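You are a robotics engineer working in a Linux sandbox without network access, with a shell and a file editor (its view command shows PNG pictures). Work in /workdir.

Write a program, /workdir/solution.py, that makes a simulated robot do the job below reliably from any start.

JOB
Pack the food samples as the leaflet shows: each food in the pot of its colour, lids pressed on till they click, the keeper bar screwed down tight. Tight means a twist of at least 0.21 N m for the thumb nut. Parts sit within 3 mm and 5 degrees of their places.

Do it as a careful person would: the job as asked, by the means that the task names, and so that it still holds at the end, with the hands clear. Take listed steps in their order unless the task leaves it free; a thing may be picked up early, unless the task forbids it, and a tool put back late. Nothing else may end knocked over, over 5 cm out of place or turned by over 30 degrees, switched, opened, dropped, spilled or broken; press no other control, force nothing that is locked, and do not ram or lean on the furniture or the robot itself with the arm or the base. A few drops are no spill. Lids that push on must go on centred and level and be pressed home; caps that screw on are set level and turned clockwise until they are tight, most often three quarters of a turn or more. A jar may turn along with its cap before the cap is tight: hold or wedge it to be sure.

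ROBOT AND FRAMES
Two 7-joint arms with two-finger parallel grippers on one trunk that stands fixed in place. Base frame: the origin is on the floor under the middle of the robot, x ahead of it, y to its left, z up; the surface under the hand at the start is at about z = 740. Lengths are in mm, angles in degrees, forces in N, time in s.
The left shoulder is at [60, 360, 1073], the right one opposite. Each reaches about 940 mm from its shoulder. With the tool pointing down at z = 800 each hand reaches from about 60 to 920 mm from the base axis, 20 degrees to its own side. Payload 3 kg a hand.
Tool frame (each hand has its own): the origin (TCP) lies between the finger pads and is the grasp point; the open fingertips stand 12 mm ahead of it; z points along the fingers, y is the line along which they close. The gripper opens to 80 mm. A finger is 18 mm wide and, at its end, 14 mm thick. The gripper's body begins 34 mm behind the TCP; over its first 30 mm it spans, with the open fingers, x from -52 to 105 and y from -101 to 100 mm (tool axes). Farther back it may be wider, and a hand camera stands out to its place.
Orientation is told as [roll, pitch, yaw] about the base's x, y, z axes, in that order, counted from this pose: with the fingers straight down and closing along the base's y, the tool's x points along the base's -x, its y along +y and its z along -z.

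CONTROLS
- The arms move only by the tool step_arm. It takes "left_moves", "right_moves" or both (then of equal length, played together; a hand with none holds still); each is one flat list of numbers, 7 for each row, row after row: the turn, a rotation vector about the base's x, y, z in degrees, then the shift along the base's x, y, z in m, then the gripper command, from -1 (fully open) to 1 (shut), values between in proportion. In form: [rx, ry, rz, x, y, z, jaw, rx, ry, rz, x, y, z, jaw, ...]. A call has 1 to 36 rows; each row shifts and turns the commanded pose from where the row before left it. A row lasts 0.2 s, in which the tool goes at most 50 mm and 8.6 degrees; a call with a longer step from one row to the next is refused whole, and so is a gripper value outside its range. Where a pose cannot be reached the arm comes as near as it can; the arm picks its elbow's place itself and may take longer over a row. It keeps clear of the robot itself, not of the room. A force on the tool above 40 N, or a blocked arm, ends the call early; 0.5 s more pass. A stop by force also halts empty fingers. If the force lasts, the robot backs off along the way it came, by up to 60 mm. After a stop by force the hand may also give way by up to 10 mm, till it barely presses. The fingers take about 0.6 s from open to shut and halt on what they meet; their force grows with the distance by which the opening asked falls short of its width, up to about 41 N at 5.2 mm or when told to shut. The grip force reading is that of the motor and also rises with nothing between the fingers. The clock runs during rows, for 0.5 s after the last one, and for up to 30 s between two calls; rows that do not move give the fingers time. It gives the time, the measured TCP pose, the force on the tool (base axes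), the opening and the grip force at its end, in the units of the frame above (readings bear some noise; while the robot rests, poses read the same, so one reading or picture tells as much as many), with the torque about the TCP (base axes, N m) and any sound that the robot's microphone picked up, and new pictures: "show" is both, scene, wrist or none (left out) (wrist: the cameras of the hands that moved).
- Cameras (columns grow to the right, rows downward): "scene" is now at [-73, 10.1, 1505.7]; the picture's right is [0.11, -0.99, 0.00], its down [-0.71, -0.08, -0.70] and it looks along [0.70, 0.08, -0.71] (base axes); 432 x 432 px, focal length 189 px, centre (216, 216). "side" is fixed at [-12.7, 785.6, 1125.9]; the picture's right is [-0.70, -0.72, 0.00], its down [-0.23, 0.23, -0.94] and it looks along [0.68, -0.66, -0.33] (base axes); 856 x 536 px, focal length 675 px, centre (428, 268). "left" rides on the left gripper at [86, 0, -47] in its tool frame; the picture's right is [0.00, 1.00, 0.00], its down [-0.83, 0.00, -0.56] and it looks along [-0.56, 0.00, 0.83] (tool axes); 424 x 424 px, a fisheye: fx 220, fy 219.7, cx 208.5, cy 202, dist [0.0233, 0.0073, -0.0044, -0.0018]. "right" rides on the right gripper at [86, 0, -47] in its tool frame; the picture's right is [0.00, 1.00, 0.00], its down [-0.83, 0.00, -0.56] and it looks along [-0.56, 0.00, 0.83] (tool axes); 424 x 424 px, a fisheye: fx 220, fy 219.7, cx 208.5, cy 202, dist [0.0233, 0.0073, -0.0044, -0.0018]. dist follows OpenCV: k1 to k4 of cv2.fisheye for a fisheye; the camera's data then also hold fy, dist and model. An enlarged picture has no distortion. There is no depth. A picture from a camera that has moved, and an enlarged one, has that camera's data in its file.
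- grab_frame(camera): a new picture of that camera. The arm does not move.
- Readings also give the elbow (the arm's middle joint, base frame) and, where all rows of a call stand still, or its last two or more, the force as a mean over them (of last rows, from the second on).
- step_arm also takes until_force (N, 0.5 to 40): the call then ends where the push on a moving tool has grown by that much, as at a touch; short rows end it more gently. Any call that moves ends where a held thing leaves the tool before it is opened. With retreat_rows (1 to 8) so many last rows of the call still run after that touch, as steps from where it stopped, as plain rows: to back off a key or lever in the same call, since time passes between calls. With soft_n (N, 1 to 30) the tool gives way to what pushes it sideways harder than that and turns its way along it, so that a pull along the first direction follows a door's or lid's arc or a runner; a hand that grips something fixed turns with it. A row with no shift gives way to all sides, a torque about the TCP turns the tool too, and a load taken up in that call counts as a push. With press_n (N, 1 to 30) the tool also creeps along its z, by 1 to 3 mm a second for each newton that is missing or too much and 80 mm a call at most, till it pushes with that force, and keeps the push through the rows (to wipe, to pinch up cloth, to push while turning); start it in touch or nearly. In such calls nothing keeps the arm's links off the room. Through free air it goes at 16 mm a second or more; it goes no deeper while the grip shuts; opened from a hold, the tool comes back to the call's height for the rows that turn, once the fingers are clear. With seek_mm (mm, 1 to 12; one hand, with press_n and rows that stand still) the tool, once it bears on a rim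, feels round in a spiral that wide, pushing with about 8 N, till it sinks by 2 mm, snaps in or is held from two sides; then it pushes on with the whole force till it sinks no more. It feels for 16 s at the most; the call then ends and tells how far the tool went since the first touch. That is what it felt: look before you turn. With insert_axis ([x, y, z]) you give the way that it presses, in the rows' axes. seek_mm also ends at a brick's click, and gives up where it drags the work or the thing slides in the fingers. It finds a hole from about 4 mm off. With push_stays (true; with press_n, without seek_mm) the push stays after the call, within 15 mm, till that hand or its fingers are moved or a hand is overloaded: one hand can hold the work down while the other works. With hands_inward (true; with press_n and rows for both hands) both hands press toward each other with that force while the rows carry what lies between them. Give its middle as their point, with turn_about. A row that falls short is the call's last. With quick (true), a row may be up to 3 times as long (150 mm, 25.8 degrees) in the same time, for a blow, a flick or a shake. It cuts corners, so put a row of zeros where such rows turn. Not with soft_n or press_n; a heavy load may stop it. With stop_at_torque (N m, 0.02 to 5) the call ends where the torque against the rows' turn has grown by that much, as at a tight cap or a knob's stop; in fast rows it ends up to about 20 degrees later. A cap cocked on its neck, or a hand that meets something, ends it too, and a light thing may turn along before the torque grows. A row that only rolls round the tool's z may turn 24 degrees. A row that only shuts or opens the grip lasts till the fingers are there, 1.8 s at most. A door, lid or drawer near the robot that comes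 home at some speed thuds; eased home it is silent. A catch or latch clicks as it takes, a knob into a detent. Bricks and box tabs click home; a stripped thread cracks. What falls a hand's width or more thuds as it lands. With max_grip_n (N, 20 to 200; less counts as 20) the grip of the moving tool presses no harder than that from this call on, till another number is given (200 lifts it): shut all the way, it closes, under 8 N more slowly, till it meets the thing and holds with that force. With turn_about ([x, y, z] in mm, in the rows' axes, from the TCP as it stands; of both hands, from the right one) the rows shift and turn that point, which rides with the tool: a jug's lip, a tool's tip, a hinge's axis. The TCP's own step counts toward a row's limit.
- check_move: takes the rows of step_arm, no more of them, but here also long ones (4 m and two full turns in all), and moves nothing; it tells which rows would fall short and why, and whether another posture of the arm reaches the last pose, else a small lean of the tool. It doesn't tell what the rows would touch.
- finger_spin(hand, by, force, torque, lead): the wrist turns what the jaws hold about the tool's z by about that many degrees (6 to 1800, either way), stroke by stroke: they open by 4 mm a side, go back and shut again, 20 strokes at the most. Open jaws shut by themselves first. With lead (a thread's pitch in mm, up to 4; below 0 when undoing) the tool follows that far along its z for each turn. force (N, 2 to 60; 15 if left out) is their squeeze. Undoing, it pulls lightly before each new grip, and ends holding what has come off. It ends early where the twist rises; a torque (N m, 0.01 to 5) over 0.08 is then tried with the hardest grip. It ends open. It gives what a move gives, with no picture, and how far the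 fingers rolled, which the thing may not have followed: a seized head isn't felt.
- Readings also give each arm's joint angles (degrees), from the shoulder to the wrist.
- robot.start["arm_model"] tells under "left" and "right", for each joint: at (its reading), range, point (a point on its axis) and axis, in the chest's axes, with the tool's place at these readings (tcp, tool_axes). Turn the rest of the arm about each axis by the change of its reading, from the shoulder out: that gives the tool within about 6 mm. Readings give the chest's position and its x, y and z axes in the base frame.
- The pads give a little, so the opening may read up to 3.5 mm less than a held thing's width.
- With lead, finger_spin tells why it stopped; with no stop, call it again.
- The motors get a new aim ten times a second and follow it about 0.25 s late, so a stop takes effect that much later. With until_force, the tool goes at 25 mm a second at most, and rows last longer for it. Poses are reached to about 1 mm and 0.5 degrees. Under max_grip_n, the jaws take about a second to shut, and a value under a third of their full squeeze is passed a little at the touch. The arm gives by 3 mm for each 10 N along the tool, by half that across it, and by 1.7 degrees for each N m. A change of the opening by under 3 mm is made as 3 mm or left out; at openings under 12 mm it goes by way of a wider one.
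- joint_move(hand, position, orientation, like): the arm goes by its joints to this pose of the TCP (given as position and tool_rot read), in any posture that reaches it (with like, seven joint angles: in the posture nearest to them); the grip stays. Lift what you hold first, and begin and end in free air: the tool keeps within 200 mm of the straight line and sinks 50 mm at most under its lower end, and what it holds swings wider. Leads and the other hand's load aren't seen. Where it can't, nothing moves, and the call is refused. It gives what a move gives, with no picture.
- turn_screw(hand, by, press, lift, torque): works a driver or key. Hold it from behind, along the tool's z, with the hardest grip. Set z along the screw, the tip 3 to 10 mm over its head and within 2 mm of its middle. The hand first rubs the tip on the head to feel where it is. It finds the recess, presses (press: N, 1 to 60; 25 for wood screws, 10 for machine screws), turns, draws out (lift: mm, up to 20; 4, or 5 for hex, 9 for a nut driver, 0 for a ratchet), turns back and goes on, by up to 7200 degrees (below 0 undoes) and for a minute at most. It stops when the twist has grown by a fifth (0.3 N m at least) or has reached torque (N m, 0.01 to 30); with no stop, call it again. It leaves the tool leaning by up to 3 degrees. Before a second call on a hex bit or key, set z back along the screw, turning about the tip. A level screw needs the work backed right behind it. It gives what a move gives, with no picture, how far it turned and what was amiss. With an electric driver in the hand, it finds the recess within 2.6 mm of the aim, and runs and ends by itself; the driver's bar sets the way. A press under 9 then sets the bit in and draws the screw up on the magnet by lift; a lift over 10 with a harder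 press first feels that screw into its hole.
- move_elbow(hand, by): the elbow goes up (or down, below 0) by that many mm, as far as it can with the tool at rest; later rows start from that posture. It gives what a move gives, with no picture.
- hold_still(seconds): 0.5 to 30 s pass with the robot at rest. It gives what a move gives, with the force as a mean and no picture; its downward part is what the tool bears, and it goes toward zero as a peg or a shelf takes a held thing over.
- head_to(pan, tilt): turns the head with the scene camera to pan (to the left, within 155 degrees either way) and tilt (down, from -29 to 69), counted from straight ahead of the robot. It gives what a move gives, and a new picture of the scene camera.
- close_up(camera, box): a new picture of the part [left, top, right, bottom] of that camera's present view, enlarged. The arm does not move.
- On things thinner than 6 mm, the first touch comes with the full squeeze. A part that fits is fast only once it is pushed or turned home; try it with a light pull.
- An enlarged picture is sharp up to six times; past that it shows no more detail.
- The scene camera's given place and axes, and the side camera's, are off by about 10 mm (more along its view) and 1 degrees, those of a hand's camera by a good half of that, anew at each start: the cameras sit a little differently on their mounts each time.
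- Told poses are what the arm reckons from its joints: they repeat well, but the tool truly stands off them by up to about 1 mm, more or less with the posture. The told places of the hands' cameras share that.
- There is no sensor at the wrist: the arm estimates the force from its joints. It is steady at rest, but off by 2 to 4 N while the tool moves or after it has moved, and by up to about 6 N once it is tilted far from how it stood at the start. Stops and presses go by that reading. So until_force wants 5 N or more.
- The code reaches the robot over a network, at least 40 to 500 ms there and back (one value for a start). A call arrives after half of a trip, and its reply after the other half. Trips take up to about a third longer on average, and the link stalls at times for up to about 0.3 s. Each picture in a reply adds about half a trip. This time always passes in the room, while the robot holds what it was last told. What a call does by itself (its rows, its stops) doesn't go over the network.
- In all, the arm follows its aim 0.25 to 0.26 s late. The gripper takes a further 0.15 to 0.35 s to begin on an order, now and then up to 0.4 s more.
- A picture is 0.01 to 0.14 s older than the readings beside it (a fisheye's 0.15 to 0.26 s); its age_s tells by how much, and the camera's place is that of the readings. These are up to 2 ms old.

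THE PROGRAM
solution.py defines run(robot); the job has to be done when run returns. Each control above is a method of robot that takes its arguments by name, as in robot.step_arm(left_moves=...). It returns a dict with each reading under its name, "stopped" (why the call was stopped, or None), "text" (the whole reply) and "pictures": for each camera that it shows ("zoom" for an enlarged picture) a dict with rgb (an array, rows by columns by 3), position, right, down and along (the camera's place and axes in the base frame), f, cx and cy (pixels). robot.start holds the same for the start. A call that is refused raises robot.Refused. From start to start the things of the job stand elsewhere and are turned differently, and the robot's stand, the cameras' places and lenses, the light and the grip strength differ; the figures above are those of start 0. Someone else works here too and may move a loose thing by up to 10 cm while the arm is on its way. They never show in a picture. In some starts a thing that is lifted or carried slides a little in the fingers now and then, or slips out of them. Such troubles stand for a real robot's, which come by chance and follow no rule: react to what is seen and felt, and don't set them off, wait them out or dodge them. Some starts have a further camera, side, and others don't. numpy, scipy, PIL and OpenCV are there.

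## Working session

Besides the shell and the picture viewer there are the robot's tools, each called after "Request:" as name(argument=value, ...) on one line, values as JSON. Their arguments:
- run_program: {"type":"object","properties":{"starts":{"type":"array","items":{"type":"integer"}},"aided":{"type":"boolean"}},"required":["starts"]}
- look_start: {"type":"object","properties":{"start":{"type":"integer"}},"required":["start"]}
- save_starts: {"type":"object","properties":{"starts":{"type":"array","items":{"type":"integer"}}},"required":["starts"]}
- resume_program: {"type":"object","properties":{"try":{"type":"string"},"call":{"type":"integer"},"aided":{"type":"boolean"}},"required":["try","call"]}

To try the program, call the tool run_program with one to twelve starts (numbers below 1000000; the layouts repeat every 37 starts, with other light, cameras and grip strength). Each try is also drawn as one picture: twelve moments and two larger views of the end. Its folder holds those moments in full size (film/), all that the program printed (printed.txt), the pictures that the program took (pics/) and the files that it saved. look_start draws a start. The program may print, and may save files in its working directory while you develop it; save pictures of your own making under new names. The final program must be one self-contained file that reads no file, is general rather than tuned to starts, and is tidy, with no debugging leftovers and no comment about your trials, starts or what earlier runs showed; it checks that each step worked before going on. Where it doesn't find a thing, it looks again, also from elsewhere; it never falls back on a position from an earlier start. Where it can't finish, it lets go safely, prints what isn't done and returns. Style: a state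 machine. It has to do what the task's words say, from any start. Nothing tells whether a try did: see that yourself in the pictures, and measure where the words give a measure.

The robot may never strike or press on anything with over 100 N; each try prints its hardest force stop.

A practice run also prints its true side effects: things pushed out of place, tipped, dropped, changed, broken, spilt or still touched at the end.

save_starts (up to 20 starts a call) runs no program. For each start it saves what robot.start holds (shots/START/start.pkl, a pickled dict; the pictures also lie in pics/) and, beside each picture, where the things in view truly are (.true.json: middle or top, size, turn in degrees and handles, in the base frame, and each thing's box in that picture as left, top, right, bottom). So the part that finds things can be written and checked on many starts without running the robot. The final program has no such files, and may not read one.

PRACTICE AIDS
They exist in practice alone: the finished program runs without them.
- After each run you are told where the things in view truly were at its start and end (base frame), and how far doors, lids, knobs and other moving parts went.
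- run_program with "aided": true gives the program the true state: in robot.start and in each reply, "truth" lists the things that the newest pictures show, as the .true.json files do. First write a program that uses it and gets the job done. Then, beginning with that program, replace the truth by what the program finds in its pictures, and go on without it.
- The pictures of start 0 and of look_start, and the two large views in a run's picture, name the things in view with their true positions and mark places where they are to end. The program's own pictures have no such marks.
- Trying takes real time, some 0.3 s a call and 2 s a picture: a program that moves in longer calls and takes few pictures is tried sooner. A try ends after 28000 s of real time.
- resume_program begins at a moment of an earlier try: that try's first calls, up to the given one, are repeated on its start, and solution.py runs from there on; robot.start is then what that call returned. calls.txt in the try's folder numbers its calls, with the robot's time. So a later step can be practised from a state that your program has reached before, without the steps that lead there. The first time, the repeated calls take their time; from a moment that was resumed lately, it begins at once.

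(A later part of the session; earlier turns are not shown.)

```bash
cd /workdir; ls; ls src runs; cat src/a_head.py src/b_arm.py
```

```text
ba0.pkl
ba0.py
ba1.py
cal1.pkl
cal12.pkl
cal20.pkl
cal24.pkl
cal25.pkl
cal34.pkl
cal5.pkl
cal8.pkl
col0.py
dev_collect.py
lf0.py
lf1.py
lf2.py
lib0.py
lib1.py
main.py
meas.py
mont.py
off.py
pics
runs
sg1.pkl
sg12.pkl
sg20.pkl
sg24.pkl
sg25.pkl
sg34.pkl
sg5.pkl
sg8.pkl
shots
solution.py
src
start0
t1.py
t10.py
t11.py
t12.py
t2.py
t3.py
t4.py
t5.py
t6.py
t7.py
t8.py
t9.py
truth.py
v.png
v2.png
vis0.py
runs:
003_start0
004_start0
005_start0
006_start0
007_start0
008_start0
009_start0
010_start0
011_start1
012_start12
012_start20
012_start24
012_start25
012_start3
012_start34
012_start5
012_start8

src:
a_head.py
b_arm.py
c_view.py
d_shapes.py
e_bench.py
f_plan.py
"""Pack the food samples as the leaflet shows.

Order of work: six pots into the carrier, each food into the pot of its colour, six lids,
the keeper bar, the thumb nut.  Lengths are in mm, angles in degrees, forces in N.
"""
from collections import namedtuple
from dataclasses import dataclass, field, replace
from enum import Enum, auto

import cv2
import numpy as np
from scipy.optimize import least_squares
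from scipy.spatial.transform import Rotation

TABLE = 740.0
UP = np.array([0.0, 0.0, 1.0])


class Trouble(Exception):
    """A step did not work out; the job recovers and tries it again."""


# ---------------------------------------------------------------- geometry

def turn(yaw, pitch=0.0):
    """Rotation by pitch about y, then by yaw about z."""
    a, b = np.radians([yaw, pitch])
    ca, sa, cb, sb = np.cos(a), np.sin(a), np.cos(b), np.sin(b)
    return np.array([[ca * cb, -sa, ca * sb], [sa * cb, ca, sa * sb], [-sb, 0.0, cb]])


def wrap(angle, period=360.0):
    return (angle + period / 2) % period - period / 2


def unit(vectors):
    return vectors / np.maximum(np.linalg.norm(vectors, axis=-1, keepdims=True), 1e-9)


def apart(a, b):
    """Horizontal distance."""
    return float(np.hypot(a[0] - b[0], a[1] - b[1]))


def lattice(*axes):
    return np.stack(np.meshgrid(*axes, indexing="ij"), -1).reshape(-1, len(axes)).astype(float)


def spread(reach, step):
    count = int(round(reach / step))
    return np.arange(-count, count + 1) * step


def ring(radius, z, count=32, centre=(0.0, 0.0)):
    a = (np.arange(count) + 0.5) * 2 * np.pi / count
    return np.stack([centre[0] + radius * np.cos(a), centre[1] + radius * np.sin(a),
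                     np.full(count, float(z))], 1)


def ring_edge(radius, z, count=32, centre=(0.0, 0.0)):
    """Rows of (point, tangent) along a level circle."""
    points = ring(radius, z, count, centre)
    return np.hstack([points, np.cross(UP, points - [*centre, z]) / radius])


def line_edge(a, b, count):
    """Rows of (point, tangent) along a straight edge."""
    a, b = np.array(a, float), np.array(b, float)
    share = (np.arange(count)[:, None] + 0.5) / count
    return np.hstack([a + share * (b - a), np.tile(unit(b - a), (count, 1))])


@dataclass(frozen=True, eq=False)
class Frame:
    """A place and its axes."""
    p: np.ndarray
    axes: np.ndarray

    @staticmethod
    def at(x, y, z, yaw=0.0, pitch=0.0):
        return Frame(np.array([x, y, z], float), turn(yaw, pitch))

    @property
    def yaw(self):
        return float(np.degrees(np.arctan2(-self.axes[0, 1], self.axes[1, 1])))

    def out(self, points):
        return np.asarray(points, float) @ self.axes.T + self.p

    def into(self, points):
        return (np.asarray(points, float) - self.p) @ self.axes

    def moved(self, shift):
        return Frame(self.p + shift, self.axes)

    def __matmul__(self, inner):
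        return Frame(self.out(inner.p), self.axes @ inner.axes)

    def inverse(self):
        return Frame(-self.p @ self.axes, self.axes.T)


# ---------------------------------------------------------------- arms

FINGERS_DOWN = np.diag([-1.0, 1.0, -1.0])
FINGERTIP = 12.5        # ahead of the TCP
STRETCH = 709.0         # farthest the wrist's middle is sent from the shoulder
SURVEY_HEIGHT = TABLE + 320
BODY_BOXES = [((-21, -101, -100), (21, 101, -34)), ((-32, -101, -100), (32, 101, -56)),
              ((-53, -40, -100), (0, 40, -43)), ((0, -18, -110), (70, 18, -60)),
              ((68, -20, -110), (107, 20, -44)), ((-55, -55, -270), (55, 55, -100))]


def finger_boxes(gap):
    """Boxes (low corner, high corner) round both fingers, in the tool frame."""
    boxes = []
    for half, inner, outer, back, front in ((9, 0, 14, -9, FINGERTIP), (10, 2, 21, -20, -9),
                                            (11, 4, 28, -36, -20)):
        boxes.append(((-half, gap / 2 + inner, back), (half, gap / 2 + outer, front)))
        boxes.append(((-half, -gap / 2 - outer, back), (half, -gap / 2 - inner, front)))
    return boxes


@dataclass(frozen=True, eq=False)
class Pose:
    """A pose of the tool.  Lean tips the fingers toward the camera's side and keeps the jaws level."""
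    p: np.ndarray
    yaw: float = 0.0
    lean: float = 0.0

    @property
    def frame(self):
        return Frame(self.p, turn(self.yaw, self.lean) @ FINGERS_DOWN)

    def raised(self, by):
        return replace(self, p=self.p + by * UP)

    def at_height(self, z):
        return self.raised(z - self.p[2])

    def backed(self, by):
        return replace(self, p=self.frame.out([0, 0, -by]))

    def steps_to(self, goal, stride, swing=8.0):
        count = int(np.ceil(max(np.linalg.norm(goal.p - self.p) / stride,
                                np.hypot(goal.yaw - self.yaw, goal.lean - self.lean) / swing, 1)))
        return [Pose(self.p + s * (goal.p - self.p), self.yaw + s * (goal.yaw - self.yaw),
                     self.lean + s * (goal.lean - self.lean)) for s in np.arange(1, count + 1) / count]


class Arm:
    """One arm: its reach, its moves and its camera."""

    def __init__(self, robot, side):
        self.robot, self.side, self.reply = robot, side, robot.start
        model = robot.start["arm_model"][side]
        self.shoulder = (np.array(robot.start["chest position"])
                         + np.array(model["point"][0]) @ np.array(robot.start["chest axes"]))
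        self.roll_range = np.array(model["range"][6]) + [14, -14]
        self.rest = Pose(np.array([380.0, np.copysign(620.0, self.shoulder[1]), SURVEY_HEIGHT]))
        self.lens = Lens()
        self.opening = min(self.gap, 80.0)
        self.sounds = ""
        self.pose = Pose(self.tool.p)
        self.resync()

    def reading(self, name):
        return self.reply[f"{self.side}_{name}"]

    @property
    def gap(self):
        return self.reading("finger_gap")

    @property
    def tool(self):
        """The measured tool frame."""
        axes = Rotation.from_euler("xyz", self.reading("tool_rot"), degrees=True).as_matrix()
        return Frame(np.array(self.reading("position"), float), axes @ FINGERS_DOWN)

    def bearing(self, point):
        return float(np.degrees(np.arctan2(point[1] - self.shoulder[1], point[0] - self.shoulder[0])))

    def roll(self, pose):
        """Angle of the last joint at this pose."""
        x, y, _ = pose.frame.into(self.shoulder)
        rough = pose.yaw - self.bearing(pose.p)
        return rough + wrap(np.degrees(np.arctan2(y, x)) - rough)

    def reaches(self, pose, spare=0.0):
        x, y, z = pose.frame.into(self.shoulder)
        return (250 < np.hypot(np.hypot(x, y) - 88, z + 207) < STRETCH + spare
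                and self.roll_range[0] - spare < self.roll(pose) < self.roll_range[1] + spare)

    def yaws(self, point, first, period):
        """The yaws first + k * period that the wrist may be able to take at this point."""
        low, high = self.roll_range + self.bearing(point) + [-10, 10]
        return np.arange(low + (first - low) % period, high, period)

    def resync(self):
        """After a stop, the rows go on from where the tool stands."""
        self.aim = self.tool
        roll = self.reading("joint angles")[6] + self.bearing(self.aim.p)
        lean = np.degrees(np.arcsin(np.clip(self.aim.axes[2, 0], -1, 1)))
        self.pose = Pose(self.aim.p, roll + wrap(self.aim.yaw - roll), lean)

    def call(self, control, **options):
        self.reply = getattr(self.robot, control)(**options)
        self.sounds += " ".join(line for line in self.reply["text"].splitlines() if "heard" in line)
        return self.reply

    def play(self, poses, **options):
        """Send these poses as rows.  Returns why the arm stopped early, or None."""
        for first in range(0, len(poses), 36):
            rows = []
            for pose in poses[first:first + 36]:
                frame = pose.frame
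                rows += [*Rotation.from_matrix(frame.axes @ self.aim.axes.T).as_rotvec(degrees=True),
                         *(frame.p - self.aim.p) / 1000, 1 - self.opening / 40]
                self.pose, self.aim = pose, frame
            reply = self.call("step_arm", **{f"{self.side}_moves": [float(v) for v in rows]}, **options)
            stop = reply["stopped"] or ("out of reach" if "out of reach" in reply["text"] else None)
            if stop or "press_n" in options:
                self.resync()
                return stop
        return None

    def go(self, *goals, stride=42.0):
        """Through free air, by way of these poses."""
        poses = []
        for goal in goals:
            poses += (poses[-1] if poses else self.pose).steps_to(goal, stride) + [goal]
        stop = self.play(poses)
        if stop and (self.reply["stopped"] or np.linalg.norm(self.tool.p - goals[-1].p) > 3):
            raise Trouble(f"the {self.side} arm stopped: {stop}")

    def feel(self, goal, force, stride=4.0):
        """Slowly toward the goal.  True if something is met on the way."""
        stop = self.play(self.pose.steps_to(goal, stride), until_force=force)
        if stop and not self.reply["stopped"]:
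            raise Trouble(f"the {self.side} arm stopped: {stop}")
        return bool(stop)

    def jaws(self, opening, **options):
        self.opening = float(np.clip(opening, 0, 80))
        self.play([self.pose], **options)

    def look(self):
        self.play([self.pose] * 2, show="wrist")
        return View(self.reply["pictures"][self.side], self.lens, self.tool, self.gap)
```

```bash
cd /workdir; cat src/c_view.py src/d_shapes.py
```

```text
# ---------------------------------------------------------------- pictures

TABLE_COLOUR = np.array([164.0, 155.0, 140.0], np.float32)
FISHEYE_RADIUS = 228
TINTS = {       # ranges of hue, saturation and value, with the table balanced to TABLE_COLOUR
    "red": ((-25, 11), (0.3, 1), (35, 999)), "inside red": ((-15, 10), (0.4, 1), (25, 130)),
    "orange": ((11, 31), (0.45, 1), (130, 999)), "inside orange": ((12, 29), (0.6, 1), (58, 150)),
    "brown": ((5, 35), (0.27, 1), (12, 145)), "inside brown": ((5, 35), (0.3, 1), (8, 58)),
    "yellow": ((35, 66), (0.3, 1), (90, 999)), "inside yellow": ((32, 52), (0.5, 1), (40, 150)),
    "green": ((70, 165), (0.22, 1), (40, 999)), "inside green": ((95, 160), (0.3, 1), (20, 110)),
    "white": ((-40, 320), (0, 0.095), (160, 999)), "inside white": ((-40, 320), (0, 0.11), (50, 128)),
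    "blue": ((200, 235), (0.38, 1), (70, 999)), "brass": ((28, 62), (0.3, 1), (50, 999)),
    "rice": ((-30, 200), (0, 0.115), (140, 999)), "slate": ((190, 260), (0.08, 0.5), (25, 135)),
    "table": ((21, 53), (0.09, 0.22), (80, 999))}


def tinted(rgb, colour):
    hsv = cv2.cvtColor(np.ascontiguousarray(rgb, np.float32).reshape(-1, 1, 3), cv2.COLOR_RGB2HSV)[:, 0]
    hsv[:, 0] = (hsv[:, 0] + 40) % 360 - 40
    low, high = np.array(TINTS[colour]).T
    return ((hsv >= low) & (hsv <= high)).all(1).reshape(rgb.shape[:-1])


@dataclass
class Lens:
    """What has been learnt about a camera: mounting error and colour cast."""
    error: np.ndarray = field(default_factory=lambda: np.zeros(7))   # shift, turn, focal %
    gain: np.ndarray = None


class View:
    """A picture of a hand camera, with the means to measure in it."""

    def __init__(self, picture, lens, tool, gap):
        self.lens, self.tool, self.gap = lens, tool, gap
        self.raw = picture["rgb"].astype(np.float32)
        left, _, right = np.linalg.svd(np.stack([picture[k] for k in ("right", "down", "along")], 1))
        self.told = Frame(np.array(picture["position"], float), left @ right)
        self.focal = np.array([picture["f"], picture.get("fy", picture["f"])])
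        self.centre = np.array([picture["cx"], picture["cy"]]) - 0.5
        self.bend = np.array(picture["dist"], float)
        self.refresh()

    def mount(self, error):
        self.eye = self.told @ Frame(error[:3], Rotation.from_rotvec(error[3:6], degrees=True).as_matrix())
        self.scale = self.focal * (1 + error[6] / 100)

    def refresh(self):
        """Take up the lens's present data and mask what the hand itself hides."""
        self.mount(self.lens.error)
        self.clear = np.zeros(self.raw.shape[:2], np.uint8)
        cv2.circle(self.clear, tuple(int(c) for c in self.centre), FISHEYE_RADIUS, 1, -1)
        self.clear[:3] = self.clear[:, :3] = self.clear[:, -3:] = 0
        for low, high in finger_boxes(self.gap):
            self.hide(self.tool.out(lattice(*zip(low, high))))
        body = self.project(self.tool.out(lattice([21], np.linspace(-130, 130, 27), [-33])))
        height, width = self.clear.shape
        cv2.fillPoly(self.clear, [np.vstack([body, [width, height], [0, height]]).astype(np.int32)], 0)
        self.rgb = self.raw if self.lens.gain is None else self.raw * self.lens.gain
        self.smooth, self.tensors = cv2.GaussianBlur(self.rgb, (0, 0), 0.7), {}
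        rgb, seen = self.colours(lattice(np.arange(500, 900, 10), self.eye.p[1] + spread(250, 10), [TABLE]))
        table = rgb[seen & tinted(rgb, "table"), 0]
        if self.lens.gain is not None and len(table) > 100:
            exposure = float(np.clip(np.median(table) / TABLE_COLOUR[0], 0.7, 1.4))
            self.rgb, self.smooth = self.rgb / exposure, self.smooth / exposure

    def paint(self, mask, cloud, value):
        """Fill in the outline of a convex body, with a narrow margin."""
        hull = cv2.convexHull(self.project(cloud).round().astype(np.int32))
        cv2.fillConvexPoly(mask, hull, value)
        cv2.polylines(mask, [hull], True, value, 3)

    def hide(self, cloud):
        self.paint(self.clear, cloud, 0)

    def project(self, points):
        q = self.eye.into(points)
        r = np.maximum(np.hypot(q[..., 0], q[..., 1]), 1e-9)
        angle = np.minimum(np.arctan2(r, q[..., 2]), 1.45)
        square, k = angle * angle, self.bend
        bent = angle * (1 + square * (k[0] + square * (k[1] + square * (k[2] + square * k[3]))))
        return q[..., :2] * (bent / r)[..., None] * self.scale + self.centre

    @staticmethod
    def read(image, pixels, mode=cv2.INTER_LINEAR):
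        grid = pixels.astype(np.float32).reshape(len(pixels), -1, 2)
        return cv2.remap(image, grid, None, mode).reshape(pixels.shape[:-1] + image.shape[2:])

    def sees(self, pixels):
        return self.read(self.clear, pixels, cv2.INTER_NEAREST) > 0

    def shows(self, cloud):
        """Whether this body is near and in plain sight."""
        return self.sees(self.project(cloud)).all() and np.linalg.norm(cloud.mean(0) - self.eye.p) < 450

    def colours(self, points):
        """Colours at these points, and whether each is in sight."""
        pixels = self.project(points)
        return self.read(self.smooth, pixels), self.sees(pixels)

    def directions(self, points, tangents):
        """Pixels of edge points, with the directions along and across the edge."""
        pixels = self.project(points)
        along = unit(self.project(points + 0.3 * tangents) - pixels)
        return pixels, along, along[:, ::-1] * [1, -1]

    def edge_score(self, points, tangents, shifts, blur):
        """For each shift: how well the picture's edges back these points, and how many are seen."""
        if blur not in self.tensors:
            gy, gx = np.gradient(cv2.GaussianBlur(self.rgb, (0, 0), blur) * blur, axis=(0, 1))
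            self.tensors[blur] = np.dstack([(gx * gx).sum(2), (gx * gy).sum(2), (gy * gy).sum(2)])
        _, _, across = self.directions(points, tangents)
        pixels = self.project(points + shifts[:, None])
        tensor, seen = self.read(self.tensors[blur], pixels), self.sees(pixels)
        power = (tensor * np.stack([across[:, 0] ** 2, 2 * across.prod(1), across[:, 1] ** 2], 1)).sum(2)
        rest = tensor[..., 0] + tensor[..., 2] - power
        edge = np.maximum(np.sqrt(np.maximum(power, 0)) - 1.5 * np.sqrt(np.maximum(rest, 0)), 0)
        return (edge / (edge + 7.0) * seen).sum(1), seen.sum(1)

    def edges(self, points, tangents, reach):
        """The nearest clear edge across each point: its pixel, normal and contrast (0: unseen)."""
        pixels, along, across = self.directions(points, tangents)
        offsets = spread(reach + 1.25, 0.25)
        line = pixels[:, None] + across[:, None] * offsets[:, None]
        profile = sum(self.read(self.smooth, line + along[:, None] * side) for side in (-1, 0, 1)) / 3
        contrast = np.linalg.norm(profile[:, 6:] - profile[:, :-6], axis=2)
        offsets, rows = offsets[3:-3], np.arange(len(points))
        inner = contrast[:, 2:-2]
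        peak = (inner >= contrast[:, 1:-3]) & (inner >= contrast[:, 3:-1])
        weight = peak * np.sqrt(inner) * np.exp(-(offsets[2:-2] / reach) ** 2)
        best = weight.argmax(1) + 2
        a, b, c = (contrast[rows, best + k] for k in (-2, 0, 2))
        fine = np.clip(0.25 * (a - c) / np.minimum(a - 2 * b + c, -1e-6), -0.5, 0.5)
        found = pixels + across * (offsets[best] + fine)[:, None]
        return found, across, np.where(self.sees(pixels), np.maximum(b * peak.any(1), 1e-3), 0.0)


# ---------------------------------------------------------------- the parts

NO_EDGES = np.zeros((0, 6))
CARRIER_TOP, WELL_FLOOR, POT_FLOOR, POT_RIM = 24.0, 7.0, 11.0, 52.0      # above the table
LID_SEAT, BAR_SEAT, PIN_TOP, STUD_TOP = 43.0, 56.0, 71.0, 84.0
TRAY_FLOOR, BAR_RESTS = 4.0, 12.0
WELLS = {"orange": (82, 46), "brown": (0, 46), "white": (-82, 46),
         "red": (82, -46), "green": (0, -46), "yellow": (-82, -46)}


def lathe(*profile):
    return np.vstack([ring(radius, z, 48) for radius, z in profile])


def lump(length, width, height, power):
    """A rounded box: power 2 is an ellipsoid, higher powers have sharper corners."""
    around, up = np.radians(lattice(np.arange(0, 360, 7.5), np.arange(-82.5, 83, 15))).T
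    rays = np.stack([np.cos(up) * np.cos(around), np.cos(up) * np.sin(around), np.sin(up)], 1)
    points = rays / np.linalg.norm(rays, power, axis=1, keepdims=True)
    return (points + UP) * [length / 2, width / 2, height / 2]


def slab(length, width, height):
    return lattice([-length / 2, length / 2], [-width / 2, width / 2], [0, height])


@dataclass(frozen=True, eq=False)
class Shape:
    """The look of a part; its origin lies under its middle."""
    hull: np.ndarray            # points whose convex hull is its silhouette
    marks: np.ndarray           # edges on its top face
    skin: np.ndarray            # points at which its colour shows
    period: float = 0.0         # turn after which it looks the same; 0 if it is round

    @property
    def size(self):
        return np.ptp(self.hull, axis=0)

    def edges(self, eye, count=56):
        """Its edges as seen from eye, all in its own frame."""
        if not len(self.hull):
            return self.marks
        rays = self.hull - eye
        shadow = rays[:, :2] * (eye[2] / np.maximum(-rays[:, 2:], 1.0))
        loop = self.hull[cv2.convexHull(shadow.astype(np.float32), returnPoints=False).ravel()]
        legs = np.roll(loop, -1, 0) - loop
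        lengths = np.linalg.norm(np.cross(legs, unit(loop - eye)), axis=1)
        run = (np.arange(count) + 0.5) / count * lengths.sum()
        leg = np.searchsorted(np.cumsum(lengths), run)
        share = 1 - (np.cumsum(lengths)[leg] - run) / lengths[leg]
        silhouette = np.hstack([loop[leg] + share[:, None] * legs[leg], unit(legs[leg])])
        return np.vstack([silhouette, self.marks])


def carrier_marks():
    z = CARRIER_TOP
    marks = [line_edge((x, -90, z), (x, 90, z), 20) for x in (-125, 125)]
    for x, y in WELLS.values():
        side = np.sign(y)
        marks += [ring_edge(25.8, z, 28, (x, y)),
                  line_edge((x - 32, side * 75.5, z), (x + 32, side * 75.5, z), 12)]
        marks += [line_edge((end, side * 78, z), (end, side * 91, z), 4) for end in (x - 33.2, x + 33.2)]
    return np.vstack(marks)


def food_shape(hull, period=0.0):
    return Shape(hull, NO_EDGES, ring(0.28 * np.ptp(hull[:, 1]), 0.85 * hull[:, 2].max(), 16), period)


CARRIER = Shape(np.zeros((0, 3)), carrier_marks(), np.zeros((0, 3)), 360)
POT = Shape(lathe((24.9, 1), (24.9, 43.2)), ring_edge(21.5, 45, 40), np.vstack([ring(7, 45, 6), ring(15, 45, 14)]))
LID = Shape(lathe((28.6, 0.8), (28.6, 12.2)), ring_edge(21, 12.2, 40), ring(24.8, 13, 24))
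NUT = Shape(lathe((15, 4), (15, 15.5)), ring_edge(4, 16, 14), ring(9.5, 16, 16))
BAR = Shape(slab(220, 54, 10), np.vstack([ring_edge(4.75, 10, 14, (x, 0)) for x in (-41, 0, 41)]),
            lattice(np.arange(-90, 91, 30), [-15, 15], [10]), 180)
FOODS = {"orange": ("carrot", food_shape(lathe((13, 2), (13.3, 20.7)))),
         "brown": ("chicken", food_shape(lump(29.5, 24.8, 23.5, 2.75), 180)),
         "white": ("rice", food_shape(lump(30, 30, 24.7, 2.45))),
         "red": ("watermelon", food_shape(lump(23.3, 23.3, 22.5, 13), 90)),
         "green": ("chayote", food_shape(lump(23.4, 23.4, 21.5, 12), 90)),
         "yellow": ("corn", food_shape(lathe((15.2, 2.5), (15.2, 19))))}


# ---------------------------------------------------------------- measuring

Fit = namedtuple("Fit", "frame support count")      # support: share of the seen edge points that agree


def edges_of(view, shape, frame):
    local = shape.edges(frame.into(view.eye.p))
    return local[:, :3], frame.out(local[:, :3]), local[:, 3:] @ frame.axes.T


def nudged(frame, change):
    return frame @ Frame(change[:3], Rotation.from_rotvec(change[3:6], degrees=True).as_matrix())


def search(view, shape, guess, reach, turns=(0.0,), depths=(0.0,), blur=1.0):
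    """The frame near the guess at which the shape's edges are best backed by the picture."""
    step = 1.2 * blur * np.linalg.norm(guess.p - view.eye.p) / view.focal[0]
    shifts = lattice(spread(reach, step), spread(reach, step), depths)
    shifts = shifts[np.hypot(shifts[:, 0], shifts[:, 1]) < reach + step] @ guess.axes.T
    best, found = -1.0, guess
    for angle in turns:
        frame = Frame(guess.p, guess.axes @ turn(angle))
        _, points, tangents = edges_of(view, shape, frame)
        score, seen = view.edge_score(points, tangents, shifts, blur)
        score = score / (seen + 0.3 * len(points))
        if score.max() > best:
            best, found = score.max(), frame.moved(shifts[score.argmax()])
    return found


def refine(view, shape, guess, slack, reaches=(2.5, 1.5, 1.5), agree=0.8):
    """Fit the shape's edges to a fraction of a pixel.

    slack: how far it may be off in its own x, y, z, roll, pitch and yaw; 0 keeps that one fixed.
    """
    slack = np.array(slack, float)
    basis, state = np.diag(slack)[slack > 0], np.zeros((slack > 0).sum())
    for reach in reaches:
        local, points, tangents = edges_of(view, shape, nudged(guess, state @ basis))
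        found, normals, contrast = view.edges(points, tangents, reach)
        clear = contrast > 5

        def misses(values):
            pixels = view.project(nudged(guess, values @ basis).out(local[clear]))
            return np.concatenate([((pixels - found[clear]) * normals[clear]).sum(1), 0.3 * values])

        result = least_squares(misses, state, loss="cauchy", f_scale=reach / 4, max_nfev=25)
        state = result.x
    count = int((contrast > 0).sum())
    agreeing = (np.abs(result.fun[:clear.sum()]) < agree).sum()
    return Fit(nudged(guess, state @ basis), agreeing / max(count, 0.3 * len(local)), count)


def calibrate(lens, views, fits):
    """Solve the camera's mounting error from views of the carrier, each with its own fit of it.

    Returns the carrier's frame and the median miss in pixels.
    """
    def carrier(values):
        return Frame.at(values[0], values[1], TABLE, values[2])

    state = np.array([*fits[0].p[:2], fits[0].yaw, *lens.error])
    doubt = np.array([15, 15, 15, 0.7, 0.7, 0.7, 0.4])
    for reach in (2.0, 2.0, 1.5):
        seen = []
        for view, frame in zip(views, fits):
            local, points, tangents = edges_of(view, CARRIER, frame)
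            found, normals, contrast = view.edges(points, tangents, reach)
            seen.append([rows[contrast > 8] for rows in (local, found, normals)])

        def misses(values):
            parts = []
            for view, (local, found, normals) in zip(views, seen):
                view.mount(values[3:])
                parts.append(((view.project(carrier(values).out(local)) - found) * normals).sum(1))
            return np.concatenate(parts + [0.6 * values[3:] / doubt])

        for scale in (4.0, 0.4):
            state = least_squares(misses, state, loss="cauchy", f_scale=scale).x
        miss = float(np.median(np.abs(misses(state))))
        fits = [carrier(state)] * len(views)
    lens.error = state[3:]
    return carrier(state), miss
```

```bash
cd /workdir; cat src/e_bench.py
```

```text
# ---------------------------------------------------------------- what lies on the table

LEAFLET_WIDTH, LEAFLET_HEIGHT, LEAFLET_LEAN = 420.0, 297.0, 31.0
TRAY_SIZE = (238.0, 158.0, 11.0)


def leaflet_point(up, across):
    """A point of the leaflet's face, in the frame of the middle of its lower edge."""
    lean = np.radians(LEAFLET_LEAN)
    return np.stack([up * np.sin(lean), across, 5.5 + up * np.cos(lean)], -1)


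LEAFLET = Shape(leaflet_point(*lattice([0, LEAFLET_HEIGHT], [-LEAFLET_WIDTH / 2, LEAFLET_WIDTH / 2]).T),
                NO_EDGES, np.zeros((0, 3)), 360)


class Map:
    """A level grid over a part of the table."""

    def __init__(self, xs, ys, step):
        self.xs, self.ys, self.step = np.arange(*xs, step), np.arange(*ys, step), step

    def points(self, z):
        return lattice(self.xs, self.ys, [z]).reshape(len(self.xs), len(self.ys), 3)

    def sample(self, view, z, farthest=720):
        points = self.points(z)
        rgb, seen = view.colours(points)
        return rgb, seen & (np.linalg.norm(points - view.eye.p, axis=2) < farthest)

    def mean(self, layer, radius, region, yaw=0.0):
        """At each place, the layer's mean over region(x, y), turned by yaw."""
        offsets = spread(radius, self.step)
        x, y, _ = (lattice(offsets, offsets, [0]) @ turn(yaw)).T
        kernel = region(x, y).reshape(len(offsets), -1).astype(np.float32)
        return cv2.filter2D(layer.astype(np.float32), -1, kernel / kernel.sum(),
                            borderType=cv2.BORDER_CONSTANT)

    def peaks(self, response, count, least, spacing):
        response = response.copy()
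        for _ in range(count):
            i, j = np.unravel_index(response.argmax(), response.shape)
            if response[i, j] < least:
                return
            yield self.xs[i], self.ys[j], float(response[i, j])
            cv2.circle(response, (int(j), int(i)), int(spacing / self.step), -1.0, -1)

    def rectangles(self, inside, around, length, width, yaws, count=1, least=0.0):
        """Places (score, x, y, yaw) of a rectangle that is `inside` within and `around` outside."""
        def depth(x, y):
            return np.maximum(np.abs(x) - length / 2, np.abs(y) - width / 2)

        radius, found = np.hypot(length, width) / 2 + 30, []
        for yaw in yaws:
            response = (self.mean(inside, radius, lambda x, y: (depth(x, y) < 0) & (depth(x, y) > -45), yaw)
                        + self.mean(around, radius, lambda x, y: np.abs(depth(x, y) - 12) < 9, yaw)) / 2
            found += [(score, x, y, yaw) for x, y, score in self.peaks(response, count, least, 80)]
        best = []
        for place in sorted(found, reverse=True):
            if all(apart(place[1:], other[1:]) > 60 for other in best):
                best.append(place)
        return best[:count]


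WORK_AREA = Map((250, 1250), (-650, 850), 4.0)
TABLE_MIDDLE = Map((520, 820), (-400, 600), 10.0)


def table_colour(views):
    """The commonest colour in the middle of the table."""
    pixels = np.vstack([rgb[seen] for rgb, seen in (TABLE_MIDDLE.sample(v, TABLE, 600) for v in views)])
    colour = np.percentile(pixels, 60, axis=0)
    for margin in (0.2, 0.12, 0.1):
        colour = np.median(pixels[np.abs(pixels / colour - 1).max(1) < margin], 0)
    return colour


def bare_table(views):
    """Where any of these views shows the bare table, and where none of them does."""
    bare = covered = False
    for view in views:
        rgb, seen = WORK_AREA.sample(view, TABLE + 3)
        bare = bare | (seen & tinted(rgb, "table") & (rgb[..., 0] < 1.14 * TABLE_COLOUR[0]))
        covered = covered | seen
    return bare, covered & ~bare


def label_match(view, carrier):
    """How well the labels' colours agree with the wells', were the carrier to lie like this."""
    hits = []
    for colour, (x, y) in WELLS.items():
        rgb, seen = view.colours(carrier.out(lattice(x + spread(28, 7), np.sign(y) * np.array([79, 84, 89]),
                                                     [CARRIER_TOP])))
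        hits += list(tinted(rgb, colour)[seen])
    return np.sum(hits) / 162


def fit_carrier(view, guess, reach, loose=False):
    """loose: the camera is not calibrated yet, so the height is left free as well."""
    if loose:
        frame = search(view, CARRIER, guess, reach, (-3, 0, 3), spread(18, 6), 2.0)
        return refine(view, CARRIER, frame, (10, 10, 10, 1, 1, 3), (4, 2.5, 1.5, 1.5))
    frame = search(view, CARRIER, guess, reach, spread(reach / 5, 1.5), blur=1.5)
    return refine(view, CARRIER, frame, (5, 5, 0, 0, 0, 3), (3, 1.5, 1.5))


def find_carrier(views):
    """The carrier's frame, from views that may be taken from afar; None if they do not show it."""
    best, found = 0.2, None
    for view in views:
        rgb, seen = WORK_AREA.sample(view, TABLE + CARRIER_TOP, 560)
        slate = seen & tinted(rgb, "slate")
        for _, x, y, yaw in WORK_AREA.rectangles(slate, seen & ~slate, 250, 170, range(0, 180, 6), 1, 0.6):
            fit = fit_carrier(view, Frame.at(x, y, TABLE, yaw), 20, loose=True)
            for frame in (fit.frame, fit.frame @ Frame.at(0, 0, 0, 180)):
                score = fit.support * label_match(view, frame)
                if score > best:
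                    best, found = score, Frame.at(*frame.p[:2], TABLE, frame.yaw)
    return found


def find_leaflet(views, bare, covered):
    """The frame of the middle of the leaflet's lower edge, x pointing away from its face."""
    def plate(x, y):
        return (x > 0) & (x < 130) & (np.abs(y) < LEAFLET_WIDTH / 2)

    def margin(x, y):
        return (x > -25) & (x < 100) & (np.abs(y) < LEAFLET_WIDTH / 2 + 30) & ~plate(x, y)

    places = []
    for yaw in spread(36, 3):
        response = WORK_AREA.mean(covered, 270, plate, yaw) + WORK_AREA.mean(bare, 270, margin, yaw)
        places += [(score, x, y, yaw) for x, y, score in WORK_AREA.peaks(response, 1, 1.35, 0)]
    if not places:
        return None
    _, x, y, yaw = max(places)
    shifts, best = lattice(spread(18, 2), spread(18, 2), [0]), []
    for frame in (Frame.at(x, y, TABLE, yaw + angle) for angle in spread(3, 1)):
        score = sum(view.edge_score(*edges_of(view, LEAFLET, frame)[1:], shifts, 1.0)[0] for view in views)
        best.append((score.max(), frame.moved(shifts[score.argmax()])))
    return max(best, key=lambda entry: entry[0])[1]


def within(frame, points, length, width):
    local = frame.into(points)
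    return (np.abs(local[..., 0]) < length / 2) & (np.abs(local[..., 1]) < width / 2)


def solid(shape):
    """Points over a part's sides and top, to test the hand's clearance against."""
    length, width, height = shape.size[0], shape.size[1], shape.hull[:, 2].max()
    if shape is BAR:
        return lattice(np.linspace(-110, 110, 23), np.linspace(-27, 27, 5), [-8, height])
    radius = max(length, width) / 2 * (1.25 if shape.period == 90 else 1.0)
    height += 1.8 * (shape is POT)
    levels = np.arange(height, 2, -13)
    return np.vstack([ring(radius, z, int(radius)) for z in levels] + [ring(radius / 2, height, 8)])


@dataclass(eq=False)
class Part:
    name: str
    kind: str                   # pot, food, lid, bar or nut
    shape: Shape
    tint: str
    frame: Frame = None         # None while it is not known where it is
    seen_from: float = np.inf   # distance of the camera that gave the frame
    seated: bool = False

    @property
    def radius(self):
        return self.shape.size[1] / 2

    @property
    def height(self):
        return self.shape.hull[:, 2].max()

    @property
    def roughness(self):
        """By how many pixels its outline may miss that of its shape."""
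        return 1.3 if self.kind == "food" else 0.8


Sighting = namedtuple("Sighting", "score name frame distance")


class Bench:
    """Where everything is, as far as the cameras have shown."""

    def __init__(self):
        self.carrier = self.leaflet = self.tray = None
        self.stood = []         # places at which things have stood, so there is table under them
        self.pots = {c: Part(f"{c} pot", "pot", POT, f"inside {c}") for c in WELLS}
        self.foods = {c: Part(name, "food", shape, "rice" if c == "white" else c)
                      for c, (name, shape) in FOODS.items()}
        self.lids = [Part("lid", "lid", LID, "blue") for _ in WELLS]
        self.bar = Part("keeper bar", "bar", BAR, "white")
        self.nut = Part("thumb nut", "nut", NUT, "brass")
        self.parts = [*self.pots.values(), *self.foods.values(), *self.lids, self.bar, self.nut]

    def find_furniture(self, views):
        bare, covered = bare_table(views)
        self.leaflet = find_leaflet(views, bare, covered) or self.leaflet
        points = WORK_AREA.points(TABLE)
        other = within(self.carrier, points, 250, 188)
        if self.leaflet:
            other |= within(self.leaflet @ Frame.at(250, 0, 0), points, 500, LEAFLET_WIDTH + 60)
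        for _, x, y, yaw in WORK_AREA.rectangles(covered & ~other, bare, *TRAY_SIZE[:2], range(0, 180, 3), 1, 0.75):
            self.tray = Frame.at(x, y, TABLE, yaw)

    def floor(self, part, x, y):
        """Height of what a loose part rests on at this place."""
        if part.kind == "bar":
            return TABLE + BAR_RESTS
        if self.tray and within(self.tray, [x, y, TABLE], TRAY_SIZE[0] - 30, TRAY_SIZE[1] - 30):
            return TABLE + TRAY_FLOOR
        return TABLE

    def bare_spots(self):
        """Places on the table top: they lie among those at which things have stood."""
        region = cv2.convexHull(np.array(self.stood, np.float32)[:, :2].copy())
        return [spot for spot in lattice(np.arange(300, 950, 30), np.arange(-500, 750, 30), [TABLE])
                if cv2.pointPolygonTest(region, (spot[0], spot[1]), False) >= 0]

    def off_limits(self, part, point):
        return (within(self.carrier, point, 250 + part.radius, 188 + part.radius)
                or bool(self.leaflet and within(self.leaflet @ Frame.at(400, 0, 0), point, 800, LEAFLET_WIDTH)))

    def likeness(self, view, part, frame):
        """How well the colours in and round the part's outline suit it, from 0 to 1."""
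        rgb, seen = view.colours(frame.out(part.shape.skin))
        if seen.mean() < 0.4:
            return 0.0
        share, own = tinted(rgb, part.tint)[seen].mean(), np.median(rgb[seen], 0)
        if part.kind == "pot":
            rim, _ = view.colours(frame.out(ring(23.1, 45)))
            return share * np.clip(4 * (np.median(rim.max(1)) / own.max() - 1), 0, 1)
        if part.kind == "nut":
            hole, _ = view.colours(frame.out([[0, 0, 15.0]]))
            share *= 1.0 if hole.max() < 0.85 * own.max() else 0.3
        _, points, _ = edges_of(view, replace(part.shape, marks=NO_EDGES), frame)
        middle = frame.out([0, 0, part.height / 2])
        rgb, seen = view.colours(points + 6 * unit(points - middle) * [1, 1, 0.5])
        pale = part.tint in ("white", "rice")
        same = np.linalg.norm(rgb - own, axis=1) < 16 if pale else tinted(rgb, part.tint)
        return share * np.clip(1.25 - 2 * (same & seen).mean(), 0, 1)

    def measure(self, view, part, guess, reach):
        """The part's frame near the guess, and how sure that is, from 0 to 1."""
        shape = part.shape
        turns = spread(shape.period / 2, 9)[1:] if part.kind == "food" and shape.period else (0.0,)
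        frame = search(view, shape, guess, reach, spread(4, 2) if shape is BAR else turns)
        fit = refine(view, shape, frame, (5, 5, 0, 0, 0, 8 * bool(shape.period)), agree=part.roughness)
        return fit.frame, float(fit.support * self.likeness(view, part, fit.frame))

    @staticmethod
    def candidates(area, part, mask, seen):
        """Places (x, y, yaw) at which the mask of the part's colour has about its size."""
        if part.kind == "bar":
            return [place[1:] for place in area.rectangles(mask, seen & ~mask, 220, 54, range(0, 180, 6), 2, 0.75)]
        inner, outer = {"pot": (0, 20), "lid": (20, 28)}.get(part.kind, (0, 12))
        response = (area.mean(mask, outer, lambda x, y: (np.hypot(x, y) >= inner) & (np.hypot(x, y) < outer))
                    - area.mean(mask, outer + 24, lambda x, y: np.abs(np.hypot(x, y) - outer - 17) < 6) * 0.8)
        return [(x, y, 0.0) for x, y, _ in area.peaks(response, 10, 0.3, 2.4 * outer)]

    def sightings(self, view, parts):
        """Every place in this view that looks like one of these parts."""
        x, y, z = view.eye.p
        farthest = min(2.2 * (z - TABLE), 560)
        area = Map((x - farthest, x + farthest), (y - farthest, y + farthest), 3.0)
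        explained, found = np.zeros_like(view.clear), []
        if self.leaflet:
            view.paint(explained, self.leaflet.out(LEAFLET.hull), 1)
        for kind, level in (("pot", 45), ("lid", 11), ("bar", 20), ("nut", 12), ("food", 17)):
            rgb, seen = area.sample(view, TABLE + level, farthest)
            seen &= view.read(explained, view.project(area.points(TABLE + level)), cv2.INTER_NEAREST) == 0
            for part in {part.name: part for part in parts if part.kind == kind}.values():
                for u, v, yaw in self.candidates(area, part, seen & tinted(rgb, part.tint), seen):
                    if self.off_limits(part, [u, v, TABLE]):
                        continue
                    frame, score = self.measure(view, part, Frame.at(u, v, self.floor(part, u, v), yaw), 11)
                    score *= 0.7 if kind == "food" and frame.p[2] == TABLE else 1.0
                    if score > 0.25:
                        found.append(Sighting(score, part.name, frame, np.linalg.norm(frame.p - view.eye.p)))
                    if score > 0.55 and kind != "food":
                        view.paint(explained, frame.out(part.shape.hull), 1)
        return found

    def update(self, views, held=None):
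        """Take up where these views show the loose parts to be."""
        loose = [part for part in self.parts if not part.seated and part is not held]
        groups = []
        for sighting in sorted((s for view in views for s in self.sightings(view, loose)), key=lambda s: -s.score):
            group = next((g for g in groups if g[0].name == sighting.name
                          and apart(g[0].frame.p, sighting.frame.p) < 14), None)
            groups.append([sighting]) if group is None else group.append(sighting)
        ranked = sorted((max(group, key=lambda s: s.score / s.distance)._replace(
            score=group[0].score + 0.2 * sum(s.score for s in group[1:])) for group in groups), key=lambda s: -s.score)

        def stays(part):
            return [s for s in ranked if s.name == part.name and apart(s.frame.p, part.frame.p) < 20]

        def gone(part):
            return not stays(part) and any(view.shows(part.frame.out(part.shape.hull)) for view in views)

        unknown = [part for part in loose if part.frame is None]
        moved = [part for part in loose if part.frame is not None and gone(part)]
        for part in loose:
            if part.frame is not None and stays(part) and stays(part)[0].score > 0.45:
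                best = stays(part)[0]
                if best.distance < part.seen_from or apart(best.frame.p, part.frame.p) > 8:
                    part.frame, part.seen_from = best.frame, best.distance
        for sighting in ranked:
            part = next((p for p in moved * (sighting.score > 0.6) + unknown if p.name == sighting.name), None)
            if part and not any(apart(other.frame.p, sighting.frame.p) < 0.8 * (other.radius + part.radius)
                                for other in loose if other.frame is not None and other not in moved):
                part.frame, part.seen_from = sighting.frame, sighting.distance
                (moved if part in moved else unknown).remove(part)

    def obstacles(self, *without):
        """Points over everything that stands on the table, but for these parts."""
        posts = [lattice([x], [0], np.arange(top, CARRIER_TOP, -6)) + ring(4, 0, 6)[:, None]
                 for x, top in ((-41, PIN_TOP), (0, STUD_TOP), (41, PIN_TOP))]
        clouds = [self.carrier.out(post.reshape(-1, 3)) for post in posts]
        clouds.append(self.carrier.out(lattice(spread(125, 12.5), spread(94, 11.75), [CARRIER_TOP])))
        if self.leaflet:
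            face = leaflet_point(*lattice(np.arange(0, LEAFLET_HEIGHT + 25, 13), spread(LEAFLET_WIDTH / 2 + 7, 15.5)).T)
            stand = lattice(np.arange(20, 170, 20), [-LEAFLET_WIDTH / 2 - 7, LEAFLET_WIDTH / 2 + 7], [6])
            clouds.append(self.leaflet.out(np.vstack([face, stand]) - [7, 0, 0]))
        if self.tray:
            rim = lattice(spread(TRAY_SIZE[0] / 2, 11.9), spread(TRAY_SIZE[1] / 2, 11.28), [TRAY_SIZE[2]])
            clouds.append(self.tray.out(rim[(np.abs(rim[:, :2]) > np.array(TRAY_SIZE[:2]) / 2 - 3).any(1)]))
        clouds += [part.frame.out(solid(part.shape)) for part in self.parts
                   if part.frame is not None and part not in without]
        return np.vstack(clouds)
```

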